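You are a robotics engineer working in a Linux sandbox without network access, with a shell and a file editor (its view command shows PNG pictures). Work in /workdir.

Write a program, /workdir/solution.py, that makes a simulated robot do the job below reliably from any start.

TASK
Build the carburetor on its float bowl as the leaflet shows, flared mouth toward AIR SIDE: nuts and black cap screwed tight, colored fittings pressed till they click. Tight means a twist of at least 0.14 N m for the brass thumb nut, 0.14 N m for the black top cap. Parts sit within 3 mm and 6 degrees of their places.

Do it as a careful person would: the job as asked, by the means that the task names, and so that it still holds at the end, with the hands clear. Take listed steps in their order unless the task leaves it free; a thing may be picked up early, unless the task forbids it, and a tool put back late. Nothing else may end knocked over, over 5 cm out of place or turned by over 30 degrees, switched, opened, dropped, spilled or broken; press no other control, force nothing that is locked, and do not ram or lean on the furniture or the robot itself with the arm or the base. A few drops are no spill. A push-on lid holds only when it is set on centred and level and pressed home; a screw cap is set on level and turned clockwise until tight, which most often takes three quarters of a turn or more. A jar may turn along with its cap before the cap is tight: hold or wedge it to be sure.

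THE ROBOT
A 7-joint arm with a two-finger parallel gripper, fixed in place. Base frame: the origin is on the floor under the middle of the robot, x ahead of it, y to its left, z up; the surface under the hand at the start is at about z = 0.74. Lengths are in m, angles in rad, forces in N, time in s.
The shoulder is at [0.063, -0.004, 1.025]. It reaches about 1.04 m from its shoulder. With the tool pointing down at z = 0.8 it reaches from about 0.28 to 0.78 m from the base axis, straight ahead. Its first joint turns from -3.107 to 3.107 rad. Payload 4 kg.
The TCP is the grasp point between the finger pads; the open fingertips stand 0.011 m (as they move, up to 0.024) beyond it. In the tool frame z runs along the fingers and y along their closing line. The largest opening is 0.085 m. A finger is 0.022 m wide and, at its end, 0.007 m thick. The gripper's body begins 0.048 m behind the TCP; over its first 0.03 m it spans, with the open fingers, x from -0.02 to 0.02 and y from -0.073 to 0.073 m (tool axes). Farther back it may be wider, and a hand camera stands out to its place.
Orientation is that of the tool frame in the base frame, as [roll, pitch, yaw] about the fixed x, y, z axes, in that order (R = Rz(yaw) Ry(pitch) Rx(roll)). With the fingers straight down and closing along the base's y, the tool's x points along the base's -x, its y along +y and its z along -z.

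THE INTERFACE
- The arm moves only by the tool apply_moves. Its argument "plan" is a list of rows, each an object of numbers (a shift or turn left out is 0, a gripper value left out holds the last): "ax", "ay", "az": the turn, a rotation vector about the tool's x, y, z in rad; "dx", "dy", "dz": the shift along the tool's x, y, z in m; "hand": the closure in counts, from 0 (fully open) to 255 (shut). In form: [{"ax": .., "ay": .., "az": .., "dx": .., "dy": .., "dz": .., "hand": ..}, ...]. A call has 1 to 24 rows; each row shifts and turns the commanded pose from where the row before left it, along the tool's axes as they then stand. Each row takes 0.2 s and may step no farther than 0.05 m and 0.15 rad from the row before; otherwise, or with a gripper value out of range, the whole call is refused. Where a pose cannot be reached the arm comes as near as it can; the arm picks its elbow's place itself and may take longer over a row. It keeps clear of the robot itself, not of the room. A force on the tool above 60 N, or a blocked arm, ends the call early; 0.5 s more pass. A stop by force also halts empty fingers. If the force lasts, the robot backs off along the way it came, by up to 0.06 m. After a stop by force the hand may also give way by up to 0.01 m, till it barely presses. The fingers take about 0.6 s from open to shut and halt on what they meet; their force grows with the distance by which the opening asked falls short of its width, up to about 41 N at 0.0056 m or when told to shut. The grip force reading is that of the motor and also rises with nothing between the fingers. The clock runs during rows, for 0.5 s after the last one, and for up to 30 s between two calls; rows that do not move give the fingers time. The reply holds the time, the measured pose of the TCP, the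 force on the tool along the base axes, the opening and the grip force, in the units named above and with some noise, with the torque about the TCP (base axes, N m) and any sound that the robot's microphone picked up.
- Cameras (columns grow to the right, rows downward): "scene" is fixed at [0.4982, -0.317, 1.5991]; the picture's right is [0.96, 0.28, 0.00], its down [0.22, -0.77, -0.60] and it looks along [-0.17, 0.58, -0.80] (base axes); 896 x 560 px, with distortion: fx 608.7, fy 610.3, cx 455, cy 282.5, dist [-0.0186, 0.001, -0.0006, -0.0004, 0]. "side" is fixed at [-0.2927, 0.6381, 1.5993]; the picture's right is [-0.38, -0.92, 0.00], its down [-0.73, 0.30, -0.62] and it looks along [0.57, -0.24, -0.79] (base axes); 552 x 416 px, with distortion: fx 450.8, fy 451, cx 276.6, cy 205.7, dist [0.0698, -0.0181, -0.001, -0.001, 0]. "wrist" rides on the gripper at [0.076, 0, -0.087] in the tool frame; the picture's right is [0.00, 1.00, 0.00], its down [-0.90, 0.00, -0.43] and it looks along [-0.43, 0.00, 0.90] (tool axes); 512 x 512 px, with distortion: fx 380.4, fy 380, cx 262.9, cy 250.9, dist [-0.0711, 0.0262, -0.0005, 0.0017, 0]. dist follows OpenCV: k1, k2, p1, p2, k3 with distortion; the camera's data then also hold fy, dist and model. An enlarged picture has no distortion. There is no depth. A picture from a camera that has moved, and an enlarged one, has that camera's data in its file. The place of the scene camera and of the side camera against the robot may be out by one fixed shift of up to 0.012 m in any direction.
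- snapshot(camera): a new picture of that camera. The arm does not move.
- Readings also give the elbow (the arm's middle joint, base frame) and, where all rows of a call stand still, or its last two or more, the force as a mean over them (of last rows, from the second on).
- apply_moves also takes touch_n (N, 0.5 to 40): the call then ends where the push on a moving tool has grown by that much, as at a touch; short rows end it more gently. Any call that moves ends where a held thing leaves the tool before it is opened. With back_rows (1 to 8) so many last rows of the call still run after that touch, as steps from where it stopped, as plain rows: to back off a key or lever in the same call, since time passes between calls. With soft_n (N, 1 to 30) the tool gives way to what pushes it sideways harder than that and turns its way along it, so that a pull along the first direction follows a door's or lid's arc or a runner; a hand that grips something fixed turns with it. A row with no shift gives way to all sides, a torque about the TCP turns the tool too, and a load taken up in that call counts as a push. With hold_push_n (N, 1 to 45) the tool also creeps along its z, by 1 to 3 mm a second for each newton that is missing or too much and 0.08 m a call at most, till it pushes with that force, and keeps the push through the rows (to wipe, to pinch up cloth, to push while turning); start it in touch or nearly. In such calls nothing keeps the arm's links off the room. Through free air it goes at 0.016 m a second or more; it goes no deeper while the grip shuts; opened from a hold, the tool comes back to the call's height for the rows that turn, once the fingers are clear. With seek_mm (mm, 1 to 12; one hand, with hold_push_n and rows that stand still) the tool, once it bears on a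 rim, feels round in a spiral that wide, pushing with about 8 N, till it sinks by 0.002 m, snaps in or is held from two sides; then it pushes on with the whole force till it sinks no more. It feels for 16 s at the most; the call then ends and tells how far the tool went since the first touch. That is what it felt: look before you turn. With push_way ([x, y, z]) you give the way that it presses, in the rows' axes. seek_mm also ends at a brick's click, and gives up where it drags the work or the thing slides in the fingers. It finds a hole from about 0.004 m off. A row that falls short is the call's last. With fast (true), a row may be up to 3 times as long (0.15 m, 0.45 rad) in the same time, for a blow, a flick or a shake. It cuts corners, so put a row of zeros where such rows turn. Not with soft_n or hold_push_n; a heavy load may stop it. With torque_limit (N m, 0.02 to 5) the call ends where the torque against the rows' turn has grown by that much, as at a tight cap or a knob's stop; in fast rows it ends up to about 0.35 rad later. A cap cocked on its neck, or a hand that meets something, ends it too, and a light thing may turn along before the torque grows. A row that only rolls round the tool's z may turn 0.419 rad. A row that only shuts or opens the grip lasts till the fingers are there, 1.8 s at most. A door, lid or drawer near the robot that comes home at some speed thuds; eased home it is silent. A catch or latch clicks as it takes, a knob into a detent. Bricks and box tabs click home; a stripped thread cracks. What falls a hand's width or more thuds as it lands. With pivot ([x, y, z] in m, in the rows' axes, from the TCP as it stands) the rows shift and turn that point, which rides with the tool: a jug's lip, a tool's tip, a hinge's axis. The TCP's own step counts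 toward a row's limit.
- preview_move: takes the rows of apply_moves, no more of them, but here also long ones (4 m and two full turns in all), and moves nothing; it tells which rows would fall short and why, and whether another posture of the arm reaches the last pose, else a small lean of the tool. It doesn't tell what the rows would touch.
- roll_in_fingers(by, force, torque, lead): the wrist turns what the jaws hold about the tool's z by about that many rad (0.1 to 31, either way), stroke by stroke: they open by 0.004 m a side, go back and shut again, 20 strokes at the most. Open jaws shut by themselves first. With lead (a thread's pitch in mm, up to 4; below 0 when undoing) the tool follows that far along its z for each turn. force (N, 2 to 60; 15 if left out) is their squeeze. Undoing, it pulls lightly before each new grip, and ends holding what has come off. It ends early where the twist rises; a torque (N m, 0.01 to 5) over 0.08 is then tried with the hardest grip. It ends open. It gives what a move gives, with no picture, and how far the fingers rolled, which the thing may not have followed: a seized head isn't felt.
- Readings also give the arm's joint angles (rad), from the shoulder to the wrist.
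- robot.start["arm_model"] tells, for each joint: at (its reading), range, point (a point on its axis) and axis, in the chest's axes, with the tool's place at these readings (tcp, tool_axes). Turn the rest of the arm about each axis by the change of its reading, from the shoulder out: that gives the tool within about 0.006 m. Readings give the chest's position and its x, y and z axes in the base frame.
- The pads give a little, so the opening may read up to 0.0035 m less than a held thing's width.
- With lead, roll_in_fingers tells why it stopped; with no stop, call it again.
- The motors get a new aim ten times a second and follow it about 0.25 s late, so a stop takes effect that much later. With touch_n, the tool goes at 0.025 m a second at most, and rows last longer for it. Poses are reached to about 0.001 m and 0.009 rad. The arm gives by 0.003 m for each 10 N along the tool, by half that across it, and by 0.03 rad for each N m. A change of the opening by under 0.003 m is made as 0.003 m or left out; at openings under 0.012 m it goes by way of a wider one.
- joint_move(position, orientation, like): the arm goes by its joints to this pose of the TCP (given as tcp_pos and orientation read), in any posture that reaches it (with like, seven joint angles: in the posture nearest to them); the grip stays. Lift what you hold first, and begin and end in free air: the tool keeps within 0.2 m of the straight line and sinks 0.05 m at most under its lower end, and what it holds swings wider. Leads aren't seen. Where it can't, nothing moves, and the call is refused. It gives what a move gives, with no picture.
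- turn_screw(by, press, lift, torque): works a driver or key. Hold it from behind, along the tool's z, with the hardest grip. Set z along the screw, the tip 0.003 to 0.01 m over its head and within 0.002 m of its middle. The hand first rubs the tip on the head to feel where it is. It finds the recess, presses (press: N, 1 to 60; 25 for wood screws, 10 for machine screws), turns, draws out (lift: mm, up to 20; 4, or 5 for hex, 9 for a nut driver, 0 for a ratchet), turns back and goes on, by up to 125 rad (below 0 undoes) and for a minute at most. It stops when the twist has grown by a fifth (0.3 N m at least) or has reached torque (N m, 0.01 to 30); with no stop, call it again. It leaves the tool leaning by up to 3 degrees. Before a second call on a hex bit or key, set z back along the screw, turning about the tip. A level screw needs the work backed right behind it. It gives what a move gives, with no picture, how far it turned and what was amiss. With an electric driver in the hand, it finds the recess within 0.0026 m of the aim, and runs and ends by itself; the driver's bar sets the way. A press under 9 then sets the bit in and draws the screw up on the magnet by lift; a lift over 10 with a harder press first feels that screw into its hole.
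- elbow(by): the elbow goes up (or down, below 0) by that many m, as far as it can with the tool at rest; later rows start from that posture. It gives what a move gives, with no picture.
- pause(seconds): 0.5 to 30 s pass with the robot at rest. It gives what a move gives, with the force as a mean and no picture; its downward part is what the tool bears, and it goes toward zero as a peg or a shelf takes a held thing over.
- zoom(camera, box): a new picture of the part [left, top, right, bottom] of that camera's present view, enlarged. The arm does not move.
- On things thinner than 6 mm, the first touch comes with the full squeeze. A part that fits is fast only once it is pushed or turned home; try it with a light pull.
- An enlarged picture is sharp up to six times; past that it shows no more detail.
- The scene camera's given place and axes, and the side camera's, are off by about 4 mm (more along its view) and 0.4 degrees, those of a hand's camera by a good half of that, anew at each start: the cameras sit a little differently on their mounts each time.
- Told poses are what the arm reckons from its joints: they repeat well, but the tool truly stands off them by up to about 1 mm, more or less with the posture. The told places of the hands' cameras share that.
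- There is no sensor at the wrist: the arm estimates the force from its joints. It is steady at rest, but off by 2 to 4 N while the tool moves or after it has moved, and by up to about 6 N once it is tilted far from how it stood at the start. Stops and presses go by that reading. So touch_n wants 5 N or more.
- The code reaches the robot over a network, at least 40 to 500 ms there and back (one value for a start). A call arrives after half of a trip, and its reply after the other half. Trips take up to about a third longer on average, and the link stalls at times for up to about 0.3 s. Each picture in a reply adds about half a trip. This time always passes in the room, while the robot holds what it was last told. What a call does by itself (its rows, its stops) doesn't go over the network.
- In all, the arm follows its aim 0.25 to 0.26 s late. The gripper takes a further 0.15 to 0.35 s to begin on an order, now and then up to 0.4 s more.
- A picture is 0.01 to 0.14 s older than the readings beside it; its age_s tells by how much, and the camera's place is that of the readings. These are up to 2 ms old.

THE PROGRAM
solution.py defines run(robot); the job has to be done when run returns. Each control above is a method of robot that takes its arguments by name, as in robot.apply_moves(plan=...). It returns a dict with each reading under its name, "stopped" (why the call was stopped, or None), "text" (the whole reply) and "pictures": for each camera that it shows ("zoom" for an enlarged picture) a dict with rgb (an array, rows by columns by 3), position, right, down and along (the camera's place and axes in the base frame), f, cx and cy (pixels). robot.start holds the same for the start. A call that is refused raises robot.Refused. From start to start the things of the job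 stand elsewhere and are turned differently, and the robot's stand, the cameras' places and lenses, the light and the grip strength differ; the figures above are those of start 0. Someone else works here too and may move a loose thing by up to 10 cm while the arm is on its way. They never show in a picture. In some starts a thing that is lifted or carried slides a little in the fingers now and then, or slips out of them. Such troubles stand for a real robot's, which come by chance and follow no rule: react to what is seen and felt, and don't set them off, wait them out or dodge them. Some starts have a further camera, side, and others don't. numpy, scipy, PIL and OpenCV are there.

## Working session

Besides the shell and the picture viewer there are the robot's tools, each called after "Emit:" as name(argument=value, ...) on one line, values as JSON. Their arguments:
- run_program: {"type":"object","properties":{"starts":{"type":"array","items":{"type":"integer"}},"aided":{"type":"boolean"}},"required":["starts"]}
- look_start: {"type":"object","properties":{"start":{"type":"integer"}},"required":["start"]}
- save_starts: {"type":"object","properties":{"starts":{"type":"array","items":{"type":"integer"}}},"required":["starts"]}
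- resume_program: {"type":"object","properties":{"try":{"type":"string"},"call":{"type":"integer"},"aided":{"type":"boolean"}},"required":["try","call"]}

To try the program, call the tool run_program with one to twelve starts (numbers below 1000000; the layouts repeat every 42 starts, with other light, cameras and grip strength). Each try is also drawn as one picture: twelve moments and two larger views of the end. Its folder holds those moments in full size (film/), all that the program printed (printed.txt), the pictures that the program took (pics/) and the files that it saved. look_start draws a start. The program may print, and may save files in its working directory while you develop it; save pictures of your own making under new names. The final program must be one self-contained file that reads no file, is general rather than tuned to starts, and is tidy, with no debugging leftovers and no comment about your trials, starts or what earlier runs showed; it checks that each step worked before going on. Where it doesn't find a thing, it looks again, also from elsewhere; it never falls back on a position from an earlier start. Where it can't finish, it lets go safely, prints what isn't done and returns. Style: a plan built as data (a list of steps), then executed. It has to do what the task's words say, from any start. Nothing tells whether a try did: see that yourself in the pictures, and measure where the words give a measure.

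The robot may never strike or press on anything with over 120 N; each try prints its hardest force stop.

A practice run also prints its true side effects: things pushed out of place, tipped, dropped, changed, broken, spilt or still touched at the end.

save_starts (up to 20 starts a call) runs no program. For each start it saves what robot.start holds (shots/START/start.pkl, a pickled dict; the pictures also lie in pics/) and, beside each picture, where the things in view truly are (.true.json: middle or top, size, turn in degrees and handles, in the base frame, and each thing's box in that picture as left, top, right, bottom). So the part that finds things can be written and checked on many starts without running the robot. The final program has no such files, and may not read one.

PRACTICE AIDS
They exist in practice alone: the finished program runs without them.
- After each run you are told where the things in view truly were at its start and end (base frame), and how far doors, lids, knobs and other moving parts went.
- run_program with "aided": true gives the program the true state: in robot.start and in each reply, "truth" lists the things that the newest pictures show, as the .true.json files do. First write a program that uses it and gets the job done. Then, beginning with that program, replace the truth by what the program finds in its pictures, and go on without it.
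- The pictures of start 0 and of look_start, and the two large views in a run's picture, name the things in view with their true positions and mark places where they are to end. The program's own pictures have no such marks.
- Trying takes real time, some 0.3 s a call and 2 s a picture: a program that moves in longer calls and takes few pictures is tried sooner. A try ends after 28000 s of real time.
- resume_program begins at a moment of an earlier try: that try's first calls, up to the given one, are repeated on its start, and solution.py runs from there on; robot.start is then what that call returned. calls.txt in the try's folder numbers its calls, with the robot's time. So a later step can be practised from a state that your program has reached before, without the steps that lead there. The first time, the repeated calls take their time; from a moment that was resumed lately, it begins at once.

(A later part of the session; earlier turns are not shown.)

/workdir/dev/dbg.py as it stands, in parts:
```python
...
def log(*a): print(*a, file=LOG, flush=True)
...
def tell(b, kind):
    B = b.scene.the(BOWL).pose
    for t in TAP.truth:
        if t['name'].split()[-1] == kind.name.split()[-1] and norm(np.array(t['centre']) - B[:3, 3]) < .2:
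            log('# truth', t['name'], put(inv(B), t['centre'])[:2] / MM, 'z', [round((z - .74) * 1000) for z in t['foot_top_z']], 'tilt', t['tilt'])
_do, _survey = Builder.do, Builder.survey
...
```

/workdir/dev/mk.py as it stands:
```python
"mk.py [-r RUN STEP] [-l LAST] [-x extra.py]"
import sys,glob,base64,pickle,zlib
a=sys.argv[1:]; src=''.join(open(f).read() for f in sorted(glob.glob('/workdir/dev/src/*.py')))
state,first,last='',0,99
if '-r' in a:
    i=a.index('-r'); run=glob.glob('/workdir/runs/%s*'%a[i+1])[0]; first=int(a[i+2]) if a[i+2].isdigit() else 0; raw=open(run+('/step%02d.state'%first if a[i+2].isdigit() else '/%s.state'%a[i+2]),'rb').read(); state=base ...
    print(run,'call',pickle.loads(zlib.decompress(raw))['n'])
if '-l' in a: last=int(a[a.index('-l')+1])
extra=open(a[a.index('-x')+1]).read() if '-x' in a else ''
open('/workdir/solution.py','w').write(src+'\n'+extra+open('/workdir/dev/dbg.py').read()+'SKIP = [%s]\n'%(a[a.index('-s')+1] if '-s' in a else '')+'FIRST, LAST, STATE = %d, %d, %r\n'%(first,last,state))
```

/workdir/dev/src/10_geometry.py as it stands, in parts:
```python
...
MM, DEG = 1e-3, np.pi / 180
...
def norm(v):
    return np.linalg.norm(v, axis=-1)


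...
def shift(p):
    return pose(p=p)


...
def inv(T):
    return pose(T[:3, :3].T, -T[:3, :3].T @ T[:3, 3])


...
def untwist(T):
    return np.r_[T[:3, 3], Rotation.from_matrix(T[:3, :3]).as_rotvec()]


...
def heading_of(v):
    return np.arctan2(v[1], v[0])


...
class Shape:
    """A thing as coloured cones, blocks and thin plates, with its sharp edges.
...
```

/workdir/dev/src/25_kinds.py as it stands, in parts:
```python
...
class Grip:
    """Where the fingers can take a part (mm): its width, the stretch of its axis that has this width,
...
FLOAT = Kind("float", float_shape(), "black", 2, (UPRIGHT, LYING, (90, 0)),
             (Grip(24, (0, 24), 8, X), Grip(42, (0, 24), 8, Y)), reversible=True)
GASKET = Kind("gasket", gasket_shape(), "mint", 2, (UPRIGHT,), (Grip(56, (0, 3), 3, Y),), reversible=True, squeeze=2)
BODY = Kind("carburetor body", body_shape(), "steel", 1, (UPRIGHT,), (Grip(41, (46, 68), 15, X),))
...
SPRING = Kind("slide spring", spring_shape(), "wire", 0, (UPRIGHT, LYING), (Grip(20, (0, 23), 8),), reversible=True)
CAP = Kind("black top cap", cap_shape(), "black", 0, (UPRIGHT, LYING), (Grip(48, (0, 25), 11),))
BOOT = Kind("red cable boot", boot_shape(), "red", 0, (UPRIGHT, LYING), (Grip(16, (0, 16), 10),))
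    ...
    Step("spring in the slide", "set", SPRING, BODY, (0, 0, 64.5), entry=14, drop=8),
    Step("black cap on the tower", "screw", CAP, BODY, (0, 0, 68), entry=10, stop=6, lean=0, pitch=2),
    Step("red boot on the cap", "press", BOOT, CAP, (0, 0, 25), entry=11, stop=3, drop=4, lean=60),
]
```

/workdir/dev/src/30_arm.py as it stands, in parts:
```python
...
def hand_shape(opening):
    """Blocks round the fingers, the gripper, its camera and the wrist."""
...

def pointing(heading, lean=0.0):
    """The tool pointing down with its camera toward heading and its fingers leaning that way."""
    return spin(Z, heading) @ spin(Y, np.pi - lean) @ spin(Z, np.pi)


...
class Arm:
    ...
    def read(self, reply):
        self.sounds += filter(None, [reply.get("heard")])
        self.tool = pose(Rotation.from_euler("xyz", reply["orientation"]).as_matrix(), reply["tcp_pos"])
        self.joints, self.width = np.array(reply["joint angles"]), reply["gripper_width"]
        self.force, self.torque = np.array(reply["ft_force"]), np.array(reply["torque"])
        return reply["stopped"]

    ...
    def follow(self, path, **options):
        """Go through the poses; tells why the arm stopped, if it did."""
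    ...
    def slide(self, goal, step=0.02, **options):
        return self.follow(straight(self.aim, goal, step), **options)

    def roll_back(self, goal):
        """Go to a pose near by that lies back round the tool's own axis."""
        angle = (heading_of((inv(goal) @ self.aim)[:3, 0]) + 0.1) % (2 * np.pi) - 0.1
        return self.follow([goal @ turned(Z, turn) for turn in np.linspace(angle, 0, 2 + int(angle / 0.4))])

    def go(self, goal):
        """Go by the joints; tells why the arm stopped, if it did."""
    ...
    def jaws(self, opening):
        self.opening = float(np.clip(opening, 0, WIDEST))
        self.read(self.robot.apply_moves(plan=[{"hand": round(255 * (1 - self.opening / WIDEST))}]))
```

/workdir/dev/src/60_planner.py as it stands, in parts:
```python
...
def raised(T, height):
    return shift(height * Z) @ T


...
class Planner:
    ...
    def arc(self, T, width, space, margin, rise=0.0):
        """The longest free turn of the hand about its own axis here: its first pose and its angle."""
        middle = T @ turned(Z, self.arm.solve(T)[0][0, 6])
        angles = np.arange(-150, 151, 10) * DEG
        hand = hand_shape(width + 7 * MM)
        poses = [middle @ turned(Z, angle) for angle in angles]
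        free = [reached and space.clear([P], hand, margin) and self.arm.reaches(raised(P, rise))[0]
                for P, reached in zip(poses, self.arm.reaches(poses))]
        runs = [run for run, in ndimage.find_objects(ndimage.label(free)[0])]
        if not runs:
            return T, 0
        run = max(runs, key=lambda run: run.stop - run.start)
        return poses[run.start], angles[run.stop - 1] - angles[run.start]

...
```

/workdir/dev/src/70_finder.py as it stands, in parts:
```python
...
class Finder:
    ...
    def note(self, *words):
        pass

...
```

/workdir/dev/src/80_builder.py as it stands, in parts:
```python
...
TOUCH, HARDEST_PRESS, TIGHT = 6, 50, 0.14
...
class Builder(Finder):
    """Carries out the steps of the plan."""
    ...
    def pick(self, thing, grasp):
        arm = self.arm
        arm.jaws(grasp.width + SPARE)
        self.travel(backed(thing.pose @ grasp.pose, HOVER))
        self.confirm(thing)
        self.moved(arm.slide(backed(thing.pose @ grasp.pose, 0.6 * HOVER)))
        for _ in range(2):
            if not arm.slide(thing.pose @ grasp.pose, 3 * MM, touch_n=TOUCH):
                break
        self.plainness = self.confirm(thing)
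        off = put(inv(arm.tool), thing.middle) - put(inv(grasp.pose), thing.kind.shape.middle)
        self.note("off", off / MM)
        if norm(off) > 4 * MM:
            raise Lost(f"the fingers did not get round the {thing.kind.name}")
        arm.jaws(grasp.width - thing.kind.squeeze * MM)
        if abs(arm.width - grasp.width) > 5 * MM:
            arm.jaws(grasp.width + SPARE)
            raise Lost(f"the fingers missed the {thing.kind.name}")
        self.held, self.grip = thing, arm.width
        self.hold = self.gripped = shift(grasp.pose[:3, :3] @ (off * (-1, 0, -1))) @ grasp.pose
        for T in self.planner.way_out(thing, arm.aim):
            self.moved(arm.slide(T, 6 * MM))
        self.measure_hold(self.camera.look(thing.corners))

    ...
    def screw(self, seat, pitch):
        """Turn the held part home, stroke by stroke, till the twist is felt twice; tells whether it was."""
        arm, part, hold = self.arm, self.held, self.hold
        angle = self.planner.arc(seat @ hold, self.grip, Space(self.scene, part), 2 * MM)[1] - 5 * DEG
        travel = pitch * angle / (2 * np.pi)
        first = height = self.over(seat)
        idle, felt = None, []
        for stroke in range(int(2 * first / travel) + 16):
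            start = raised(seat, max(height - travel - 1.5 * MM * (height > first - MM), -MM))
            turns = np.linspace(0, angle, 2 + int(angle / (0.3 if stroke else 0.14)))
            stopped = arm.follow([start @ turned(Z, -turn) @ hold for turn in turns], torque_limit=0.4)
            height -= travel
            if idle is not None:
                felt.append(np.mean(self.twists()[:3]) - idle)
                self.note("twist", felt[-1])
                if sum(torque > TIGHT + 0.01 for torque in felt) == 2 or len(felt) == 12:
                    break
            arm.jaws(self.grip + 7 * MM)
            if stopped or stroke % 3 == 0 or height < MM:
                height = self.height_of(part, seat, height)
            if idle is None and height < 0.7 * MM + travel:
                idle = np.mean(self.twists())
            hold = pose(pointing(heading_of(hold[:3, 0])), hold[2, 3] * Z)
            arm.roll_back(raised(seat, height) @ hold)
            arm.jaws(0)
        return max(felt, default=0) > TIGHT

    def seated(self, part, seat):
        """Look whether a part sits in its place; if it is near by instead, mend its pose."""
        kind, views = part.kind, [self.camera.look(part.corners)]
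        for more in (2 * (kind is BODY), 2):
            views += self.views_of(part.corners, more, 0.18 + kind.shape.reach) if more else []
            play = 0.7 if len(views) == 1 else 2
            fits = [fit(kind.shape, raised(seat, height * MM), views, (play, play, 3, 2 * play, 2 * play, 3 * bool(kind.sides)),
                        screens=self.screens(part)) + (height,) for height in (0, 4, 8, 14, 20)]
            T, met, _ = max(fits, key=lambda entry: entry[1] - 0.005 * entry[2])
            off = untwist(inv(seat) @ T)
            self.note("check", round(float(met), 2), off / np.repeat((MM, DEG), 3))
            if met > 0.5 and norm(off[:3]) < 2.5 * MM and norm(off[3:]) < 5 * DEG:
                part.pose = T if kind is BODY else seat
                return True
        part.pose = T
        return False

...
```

```bash
cd /workdir; python3 - <<'E'
def sub(p,*pairs):
    p='dev/src/'+p; s=open(p).read()
    for a,b in zip(pairs[::2],pairs[1::2]):
        assert s.count(a)==1,(p,a,s.count(a)); s=s.replace(a,b)
    open(p,'w').write(s)
open('dev/sub.py','w').write('''def sub(p,*pairs):
    p='/workdir/dev/src/'+p; s=open(p).read()
    for a,b in zip(pairs[::2],pairs[1::2]):
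        assert s.count(a)==1,(p,a,s.count(a)); s=s.replace(a,b)
    open(p,'w').write(s)
''')
sub('30_arm.py','''def pointing(heading''','''@cache
def releasing_shape(width):
    """The room that the hand needs to hold a part of this width and to let it go."""
    hand = Shape()
    hand.blocks = hand_shape(width).blocks[:10] + hand_shape(width + 7 * MM).blocks
    return hand


def pointing(heading''')
sub('60_planner.py','''        hand = hand_shape(width + 7 * MM)
        poses = [middle''','''        hand = releasing_shape(width)
        poses = [middle''','''        hand = hand_shape(width + 7 * MM)
        if place.screwed''','''        hand = releasing_shape(width)
        if place.screwed''')
sub('25_kinds.py','(Grip(56, (0, 3), 3, Y),)','(Grip(56, (0, 3), 1.5, Y),)')
sub('80_builder.py','''            for _ in range(2):
                arm.slide(shift(aside) @ raised(seat @ self.hold, height or -2 * MM), 1.5 * MM, touch_n=TOUCH)''','''            for push in (TOUCH, 2 * TOUCH):
                arm.slide(shift(aside) @ raised(seat @ self.hold, height or -2 * MM), 1.5 * MM, touch_n=push)''')
E
cat dev/t2.py; python3 dev/mk.py -r 013 4 -s 4,5
```

```text
"offline planning over all saved layouts, with true places and boxes for the stands"
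from d5 import *
import time
KINDS=dict(bowl=BOWL,rack=RACK,gasket=GASKET,cradle=CRADLE,body=BODY,cap=CAP,float=FLOAT,boot=BOOT,choke=CHOKE,inlet=INLET,nut=NUT,vent=VENT,needle=NEEDLE,spring=SPRING,slide=SLIDE)
class Fake:
    def __init__(s,st): s.start=st
def world(s):
    st=pickle.load(open(f'/workdir/shots/{s}/start.pkl','rb')); arm=Arm(Fake(st)); S=Scene(); S.table=.739
    for k,sh,T in scene(s,[]):
        if k in('bowl','rack'): T=raised(T,-.001)
        if k=='bowl': B=T
        if k in('nut','choke','boot','float','cap','slide','spring','body'): T=raised(T,S.table-lowest(sh,T))
        S.things.append(Thing(KINDS[k],T,1,k not in('bowl','rack','cradle')))
    S.top=put(B,grid(np.arange(-.52,.52,.02),np.arange(-.31,.5,.02),[0]))
    F=[View(st['pictures'][c]) for c in ('scene','side')]
    S.things.append(Thing(STAND,B@shift((.241,.212,0))@turned(Z,np.pi),1,False))
    v=F[0]; top=S.top; v.tone=S.find_table([v]); S.top=top
    t=next((t for t in S.spot(STAND,[v],S.things) if abs(heading_of((inv(B)@t.pose)[:3,0]))<.5),None)
    L=inv(B)@t.pose if t else shift((-.255,.23,0)); S.things.append(Thing(STAND,B@L,1,False))
    return arm,S,heading_of(L[:3,0]),L[1,3]
if __name__=='__main__':
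  for s in map(int,sys.argv[1:]):
    arm,S,ang,d=world(s); P=Planner(arm,S); out=[]; t0=time.time()
    for step in PLAN:
        th=next(t for t in S.things if t.kind is step.kind and t.loose); seat=P.seat(step); txt=step.kind.name.split()[-1][:5]
        for it in range(4):
            import itertools
            r=P.next_move(th,step)
            if r is None: txt+=' FAIL'; th.pose=seat.poses[0]; break
            g,pl=r
            tool=th.pose@g.pose; txt+=' %d'%round(between(tool[:3,2],-Z)/DEG)+('r%d'%round(abs(tool[2,1])/DEG) if abs(tool[2,1])>.1 else '')
            T,h=P.delivery(pl,g.pose,g.width,Space(S,th),.8*MM); th.pose=T
            if pl.onto and pl.onto.kind is step.onto:
                if h: txt+='h%.0f'%(h/MM)
                if pl.screwed: txt+='a%.0f'%(P.arc(T@g.pose,g.width,Space(S,th),2*MM)[1]/DEG)
                break
            txt+='U' if T[2,2]>.9 else 'L'
        else: txt+=' LOOP'
        th.loose=False; out+=[txt]*(txt.split()[1][0]!='0' or len(txt.split())>2)
    print(s,'%.0f %.3f'%(ang/DEG,d),'|'.join(out),'%.0fs'%(time.time()-t0),flush=True)
/workdir/runs/013_start0 call 154
```

Emit:
resume_program(try="013_start0", call=154, aided=true)

```text
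start 0: the program ran to its end; ended at 1182 s after 403 calls; force stops 0; side effects: none; picture: runs/025_start0/film.png
truly, at the start (base frame, m): black float middle [0.199, 0.536, 0.752], turned -26.0 degrees; black float middle [0.05, 0.708, 0.752], turned -46.0 degrees; green bowl gasket middle [0.071, 0.537, 0.755], turned -45.0 degrees; carburetor body middle [0.216, 0.371, 0.779], turned -81.0 degrees; throttle slide middle [0.566, 0.161, 0.769], turned 58.0 degrees; brass jet needle middle [0.553, 0.298, 0.778], turned -45.0 degrees; slide spring middle [0.381, 0.256, 0.752], turned 115.0 degrees; brass thumb nut middle [0.269, 0.567, 0.751], turned 107.0 degrees; brass thumb nut middle [0.182, 0.668, 0.751], turned -107.0 degrees; black top cap middle [0.617, 0.038, 0.758], turned -176.0 degrees; red cable boot middle [0.482, 0.135, 0.748], turned -155.0 degrees; blue choke plunger middle [0.341, 0.217, 0.748], turned -100.0 degrees; yellow vent cap middle [0.636, 0.212, 0.773], turned -45.0 degrees; white fuel inlet middle [0.679, 0.17, 0.779], turned -45.0 degrees
truly, at the end (base frame, m): green bowl gasket middle [0.436, 0.414, 0.793], turned -45.0 degrees; carburetor body middle [0.434, 0.412, 0.834], turned -45.0 degrees; throttle slide middle [0.435, 0.414, 0.836], turned 84.0 degrees; slide spring middle [0.435, 0.414, 0.872], turned 116.0 degrees; brass thumb nut middle [0.269, 0.567, 0.751], turned 107.0 degrees; brass thumb nut middle [0.182, 0.668, 0.751], turned -107.0 degrees; black top cap middle [0.435, 0.414, 0.882], turned -38.0 degrees; red cable boot middle [0.435, 0.414, 0.903], turned 145.0 degrees; blue choke plunger middle [0.461, 0.439, 0.859], turned -86.0 degrees; yellow vent cap middle [0.408, 0.387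, 0.859], turned -15.0 degrees; white fuel inlet middle [0.441, 0.38, 0.848], turned 29.0 degrees
Done: first float on its pin
Done: second float on its pin
Done: gasket over the studs
Done: body over the studs
Done: first thumb nut
Done: second thumb nut
Done: white inlet in the side boss
Done: blue choke in the rear boss
Done: yellow vent in the front boss
Done: slide in the tower
Done: needle in the slide
Done: spring in the slide
Done: black cap on the tower
Done: red boot on the cap
```

```bash
cd /workdir; awk '/^# (grasp|over|check|trouble|truth|pressed|twist)|^==|heard/{print}' runs/025_start0/log.txt | cut -c1-130 | awk '/^# over/{printf "%s ", $3; next} {print}' | head -120; tail -1 runs/025_start0/log.txt
```

```text
== 6 white inlet in the side boss call 154 cpu 0 wall 0
# grasp (14, 0, 16.0, 0, 0)
1.09 # pressed [0.2 0.3 1.6] [-1.5  0.8  0.5] []
# pressed [0.2 0.  1.4] [-2.6  0.6  7. ] []
# pressed [0.3 0.5 1.3] [-2.6 -0.4 11.4] []
# pressed [0.4 0.6 1.2] [-2.7 -0.2 15.1] []
# pressed [1.1 1.  0.9] [-3.   0.4 20.3] []
  185 apply {'n': 1} z=150.0 F=[-4.   1.6 24.8] tz=0.030 w=0.0 g=31  {'heard': 'snap'}
# pressed [0.2 0.2 0.5] [-4.   1.6 24.8] ['snap']
# check 1.00 [-0.1  0.   0.5  0.2 -0.   0. ]
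# truth white fuel inlet [ 28.3 -19.8] z [90, 126] tilt 0
== 7 blue choke in the rear boss call 187 cpu 3 wall 73
# grasp (16, 90, 12.5, 4, 0)
-0.36 # grasp (16, -60, 17.0, 0, 0)
4.64 # grasp (16, 0, 14.0, 0, 0)
0.86 # pressed [0.5 0.5 1.8] [-2.1  0.3  2.8] []
# pressed [0.3 0.2 1.7] [-1.9  1.2  5.9] []
# pressed [0.5 0.7 1.5] [-1.9  0.3  9.7] []
# pressed [0.8 1.1 1.3] [-2.7  0.8 13.3] []
# pressed [1.  1.3 0.9] [-1.3  2.1 19.2] []
  260 apply {'n': 1} z=155.8 F=[ 0.6  2.2 22.9] tz=0.100 w=0.0 g=31  {'heard': 'snap'}
# pressed [-0.2 -0.1  0.3] [ 0.6  2.2 22.9] ['snap']
# check 0.94 [-0.  -0.1  1.  -0.6 -0.5 -0. ]
# truth blue choke plunger [ 0.6 36.1] z [106, 132] tilt 0
== 8 yellow vent in the front boss call 262 cpu 12 wall 185
# grasp (17, 0, 15.0, 0, 0)
0.53 # pressed [-0.3  0.1  1.9] [-2.6  1.3  0.3] []
# pressed [-0.2  0.3  1.6] [-3.7  0.1  6.4] []
# pressed [-0.1  0.4  1.4] [-4.6 -0.9 11.2] []
  294 apply {'n': 1} z=155.0 F=[-4.9 -2.3 15.2] tz=0.160 w=0.0 g=32  {'heard': 'snap'}
# pressed [-0.2 -0.3  0.5] [-4.9 -2.3 15.2] ['snap']
# check 0.97 [-0.  -0.2 -0.1 -0.4  0.2  0. ]
# truth yellow vent cap [ -0.  -38.2] z [106, 131] tilt 0
== 9 slide in the tower call 296 cpu 14 wall 252
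# grasp (32, 0, 47.5, 0, 0)
20.40 # check 0.85 [ 0.   0.2 -1.3 -0.2  0.2  0. ]
# truth throttle slide [0.7 0.7] z [67, 125] tilt 0
== 10 needle in the slide call 322 cpu 19 wall 306
# grasp (10, 0, 57.0, 0, 0)
13.87 # check 0.79 [-0.6  1.1  2.2  0.8  0.9  0. ]
# check 0.89 [-2.4  0.5 -0.   0.6  2.1  0. ]
# truth brass jet needle [-0.  0.] z [65, 131] tilt 0
== 11 spring in the slide call 352 cpu 21 wall 357
# grasp (20, 0, 13.0, 0, 0)
4.07 # check 1.00 [-0.1 -0.1  0.1 -0.4  0.8  0. ]
# truth slide spring [0.7 0.7] z [120, 144] tilt 0
== 12 black cap on the tower call 404 cpu 29 wall 428
# grasp (48, 0, 13.0, 0, 0)
4.92 # twist 0.01
# twist 0.00
# twist 0.07
# twist 0.47
# twist 0.58
# check 0.99 [-0.  -0.2 -0.8 -0.5  0.3  0. ]
# truth black top cap [-0.  0.] z [124, 159] tilt 0
# truth yellow vent cap [ -0.  -38.2] z [106, 131] tilt 0
== 13 red boot on the cap call 496 cpu 32 wall 776
# grasp (16, 90, 16.0, 4, 0)
0.51 # grasp (16, -45, 5.5, -1.2, 0)
3.81 # pressed [0.  0.2 3.1] [-0.6  0.1  0.9] []
# pressed [0.2 0.2 3. ] [-0.1  0.   5.1] []
# pressed [ 0.2 -0.1  2.9] [-1.1 -0.2  9.8] []
# pressed [0.3 0.3 2.8] [-1.9 -1.  14.3] []
  551 apply {'n': 1} z=200.2 F=[-2.9 -2.1 18.7] tz=0.130 w=0.0 g=31  {'heard': 'snap'}
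# pressed [-0.3 -0.   1.7] [-2.9 -2.1 18.7] ['snap']
# check 0.89 [-0.1 -0.1  2.3  0.3 -0.6 -0. ]
# truth red cable boot [-0.  0.] z [149, 176] tilt 0
cpu 39 calls 555 wall 904 {'joint_move': array([ 87., 197.,   0.]), 'zoom': array([88., 61., 88.]), 'apply_moves': array([217., 602.,   0.]), 'snapshot': array([9., 6., 9.])}
```

View /workdir/runs/025_start0/film.png

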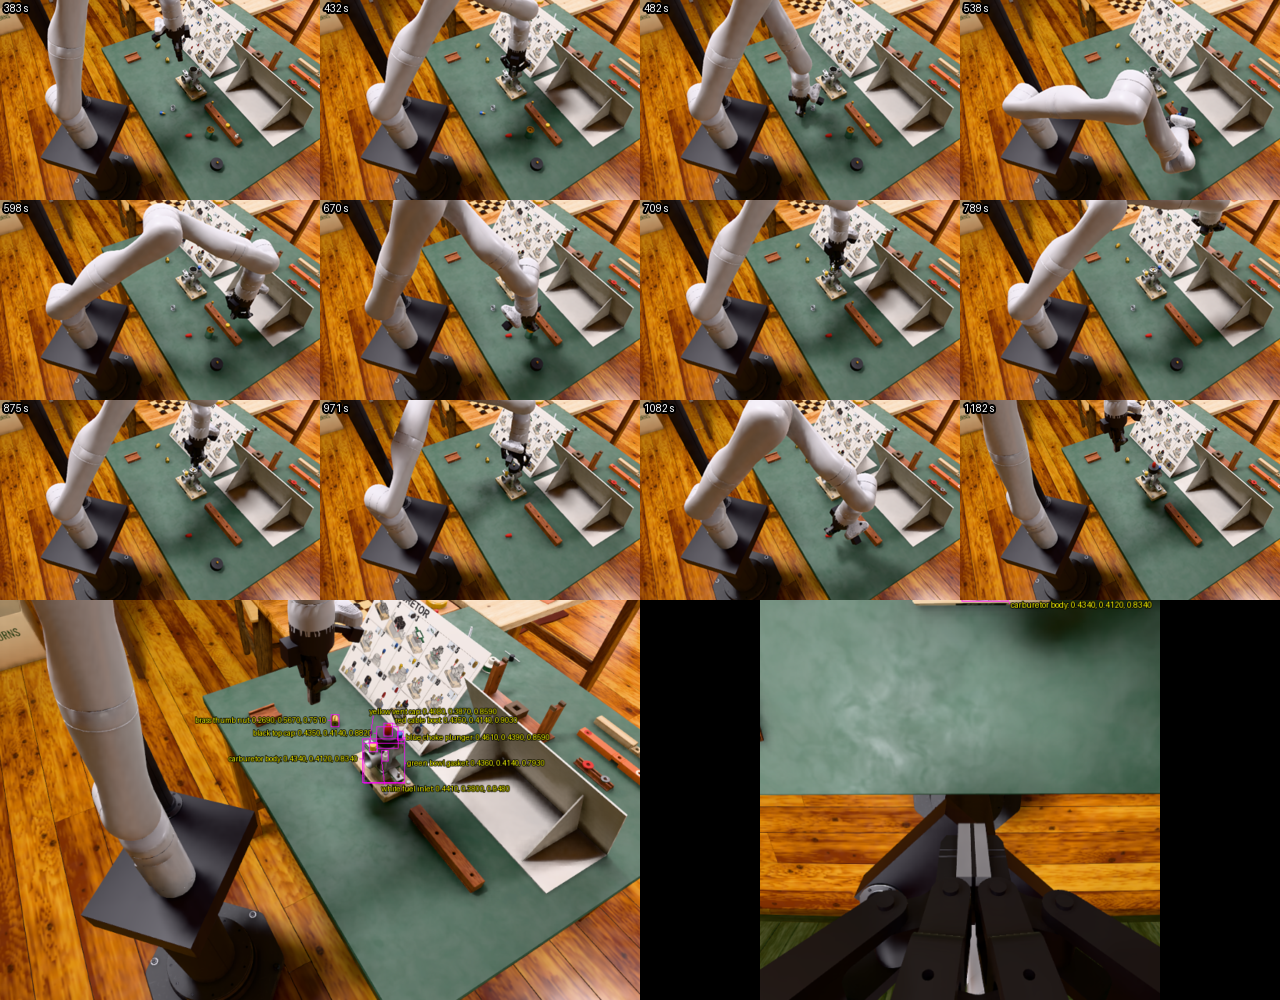

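```bash
cd /workdir; awk '/== 12/{f=1} /== 13/{f=0} f' runs/025_start0/log.txt | grep -v "'n': 1} z" | cut -c1-165 | tail -52; awk '/== 11/{f=1} /== 12/{f=0} f' runs/025_start0/log.txt | grep '^#' | cut -c1-130
```

```text
# hold 0.99 [-0.2 -0.2 -0.8 -0.2  0.2  0. ]
#   err [ 0.1 -0.4 -0.7] tilt 0/0 
# onto 0.80 [-0. -0. -0.]
  426 apply {'touch_n': 6, 'n': 10} z=161.3 F=[-1.1  0.5  1.6] tz=0.080 w=48.1 g=40 stopped in row 9: TOUCH 
# over 4.92
  427 apply {'torque_limit': 0.4, 'n': 24} z=160.7 F=[-2.3  0.5  3. ] tz=0.020 w=48.1 g=40  
  428 apply {'torque_limit': 0.4, 'n': 14} z=160.3 F=[-3.9  0.1  3.8] tz=0.150 w=48.1 g=40  
  429 apply {'n': 1, 'hand': 90} z=160.3 F=[-2.4  0.8  1.1] tz=0.130 w=55.6 g=0  
# height 1.00 [-0.1 -0.   3.6]
  431 apply {'n': 14} z=159.9 F=[-2.1  3.3  0. ] tz=-0.020 w=55.6 g=0  
  432 apply {'n': 1, 'hand': 255} z=160.3 F=[-2.8  1.4  0.1] tz=0.030 w=47.5 g=40  
  433 apply {'torque_limit': 0.4, 'n': 19} z=159.2 F=[-3.2  1.1  1.2] tz=0.170 w=47.5 g=41  
  434 apply {'n': 1, 'hand': 90} z=158.4 F=[-0.8  1.2 -1.2] tz=0.110 w=55.6 g=0  
# felt [16. 13.  9.  3.  5. 12.]
  441 apply {'n': 15} z=158.9 F=[-2.2 -0.3 -1.8] tz=0.060 w=55.6 g=0  
  442 apply {'n': 1, 'hand': 255} z=158.7 F=[-1.6  0.3 -0.1] tz=0.040 w=48.1 g=41  
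  443 apply {'torque_limit': 0.4, 'n': 19} z=157.5 F=[-2.4 -0.2  1.5] tz=0.070 w=48.1 g=41  
# felt [ 7.  2.  4. 11. 10. 12.]
# twist 0.01
  450 apply {'n': 1, 'hand': 90} z=156.4 F=[-2.   3.   0.9] tz=0.030 w=54.7 g=0  
# height 1.00 [ 0.1 -0.2  1. ]
  452 apply {'n': 15} z=157.7 F=[-0.8  0.1 -1.5] tz=0.060 w=54.7 g=0  
  453 apply {'n': 1, 'hand': 255} z=157.9 F=[-0.8  0.9 -0.7] tz=0.070 w=48.1 g=40  
  454 apply {'torque_limit': 0.4, 'n': 19} z=156.7 F=[-2.8  2.   0.4] tz=0.060 w=48.1 g=40 stopped in row 18: the torque grew by the amount asked 
# felt [ 2.  5.  4. 10. 14.  6.]
# twist 0.00
  461 apply {'n': 1, 'hand': 90} z=156.9 F=[-1.8  2.   0.6] tz=0.050 w=55.6 g=0  
# height 0.99 [0.1 0.1 0.3]
  463 apply {'n': 13} z=157.0 F=[-0.8  1.7 -0.2] tz=0.110 w=55.6 g=0  
  464 apply {'n': 1, 'hand': 255} z=157.1 F=[-0.7  1.   1.7] tz=0.100 w=47.5 g=41  
  465 apply {'torque_limit': 0.4, 'n': 19} z=155.8 F=[-0.5  2.3  2.2] tz=0.090 w=47.5 g=40 stopped in row 4: the torque grew by the amount asked 
# felt [ 3. 10. 12. 23. 14. 10.]
# twist 0.07
  472 apply {'n': 1, 'hand': 90} z=157.0 F=[-1.3  1.3 -0.3] tz=-0.010 w=55.6 g=0  
# height 0.93 [-0.2  0.4 -1.3]
  474 apply {'n': 3} z=157.3 F=[-2.   1.   0.9] tz=0.120 w=55.6 g=0  
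  475 apply {'n': 1, 'hand': 255} z=156.9 F=[-1.7  0.6  2.7] tz=0.040 w=47.5 g=40  
  476 apply {'torque_limit': 0.4, 'n': 19} z=155.9 F=[-1.9  1.  -1.5] tz=-0.200 w=47.5 g=40 stopped in row 3: the torque grew by the amount asked 
# felt [ 1.  9. 11. 31. 59. 79.]
# twist 0.47
  483 apply {'n': 1, 'hand': 90} z=155.9 F=[-0.4  0.4 -0.9] tz=0.130 w=55.6 g=0  
# height 1.00 [-0.  -0.4 -0.6]
  485 apply {'n': 2} z=156.4 F=[-2.6 -0.1  0.4] tz=0.170 w=55.6 g=0  
  486 apply {'n': 1, 'hand': 255} z=156.3 F=[-1.   0.7 -0.3] tz=0.090 w=47.5 g=40  
  487 apply {'torque_limit': 0.4, 'n': 19} z=155.6 F=[-2.5  0.3  2.4] tz=-0.210 w=47.5 g=41 stopped in row 3: the torque grew by the amount asked 
# felt [-13.  13.  11.  56.  72.  74.]
# twist 0.58
  494 apply {'n': 1, 'hand': 87} z=156.1 F=[-2.5  0.8 -1.1] tz=0.130 w=56.3 g=0  
  495 apply {'n': 6} z=201.1 F=[-1.1  0.7 -0.6] tz=-0.110 w=56.3 g=0  
# check 0.99 [-0.  -0.2 -0.8 -0.5  0.3  0. ]
# truth black top cap [-0.  0.] z [124, 159] tilt 0
# truth yellow vent cap [ -0.  -38.2] z [106, 131] tilt 0
# examine slide spring [(0.36, 0.53, 0.0), (0.87, 0.99, 1.0), (0.51, 0.7, -0.0), (0.48, 0.7, -0.0), (0.51, 0.71, -0.0)]
# grasp (20, 0, 13.0, 0, 0)
# confirm 1.00 [ 0.  -0.1  0. ]
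# confirm 1.00 [-0.1  0.2 -0. ]
# off [ 0.4 -0.3 -0.7]
# hold 0.98 [ 0.1 -0.   0.1  0.1 -0.2  0. ]
#   err [-0.2  0.  -1.6] tilt 0/0 
# hold 0.98 [ 0.1 -0.1  0.1  0.1 -0.2  0. ]
#   err [ 0.6  0.4 -0.8] tilt 0/1 
# onto 0.82 [ 0.  0. -0.]
# hold 0.98 [ 0.1 -0.1  0.1  0.1 -0.3  0. ]
#   err [-0.1  0.2 -0.9] tilt 0/0 
# onto 0.77 [-0.   0.1 -0. ]
# over 4.07
# check 1.00 [-0.1 -0.1  0.1 -0.4  0.8  0. ]
# truth slide spring [0.7 0.7] z [120, 144] tilt 0
```

```bash
cd /workdir; python3 - <<'E'
import sys; sys.path.insert(0,'dev'); from sub import sub
sub('25_kinds.py','(Grip(48, (0, 25), 11),))','(Grip(48, (0, 25), 11),), squeeze=2.5)','BODY, (0, 0, 68)','BODY, (0, 0, 68.7)','CAP, (0, 0, 25), entry=11, stop=3','CAP, (0, 0, 25.5), entry=11, stop=2')
sub('80_builder.py','''            arm.roll_back(raised(seat, height) @ hold)
            arm.jaws(0)''','''            arm.roll_back(raised(seat, height) @ hold)
            arm.jaws(self.grip - part.kind.squeeze * MM if len(felt) < 7 else 0)''',
'''            off = untwist(inv(seat) @ T)
''','''            off = untwist(inv(seat @ shift(kind.shape.top * Z)) @ T @ shift(kind.shape.top * Z))
''','''            if met > 0.5 and norm(off[:3]) < 2.5 * MM and norm(off[3:]) < 5 * DEG:''','''            if met > 0.5 and norm(off[:3]) < 2.5 * MM and norm(off[3:]) < (5 if kind is not FLOAT else 15) * DEG:''')
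s=open('dev/dbg.py').read()
s=s.replace("'tilt', t['tilt'])","'tilt', t['tilt'], *(['yaw %.1f' % ((t['yaw'] - heading_of(B[:3, 0]) / DEG + 90) % 180 - 90)] if kind.sides else []))")
open('dev/dbg.py','w').write(s)
open('dev/exp/rel1.py','w').write('''
_let_go, _init = Builder.let_go, Builder.__init__
def init(self, robot):
    _init(self, robot)
    self.var = int(abs(sum(robot.start["joint angles"])) * 1000) % 4
    if self.var % 2: FLOAT.grips = (Grip(24, (0, 24), 4, X), Grip(42, (0, 24), 8, Y))
def let_go(self, T):
    if self.held.kind is FLOAT:
        self.var ^= 2
        self.note("variant", "shallow" if self.var % 2 else "deep", "guided" if self.var & 2 else "free")
        if self.var & 2: self.arm.jaws(self.grip + 0.7 * MM); self.arm.follow([self.arm.aim] * 2)
    _let_go(self, T)
Builder.let_go, Builder.__init__ = let_go, init
''')
E
cat > dev/br.sh <<'E'
#!/bin/bash
# brief log
awk '/^# (grasp|over|check|trouble|truth|twist|variant)|^==|^Traceback|Error|^cpu/{print}' $1/log.txt | cut -c1-${2:-110} | awk '/^# (over|twist)/{printf "%s ", $3; next} {print}'
E
chmod +x dev/br.sh; cd dev; python3 t2.py 0 5 ; cd ..; python3 dev/mk.py -x dev/exp/rel1.py
```

```text
0 -0 0.222 nut 30U 0a100|nut 0L 33r15U 0a90|plung 2L 47U 0|boot 0L 30h3 33s
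5 2 0.160 float 15h16|nut 0L 33r15U 0a90|nut 30U 0a90|plung 32U 0|boot 0L 30h3 24s
```

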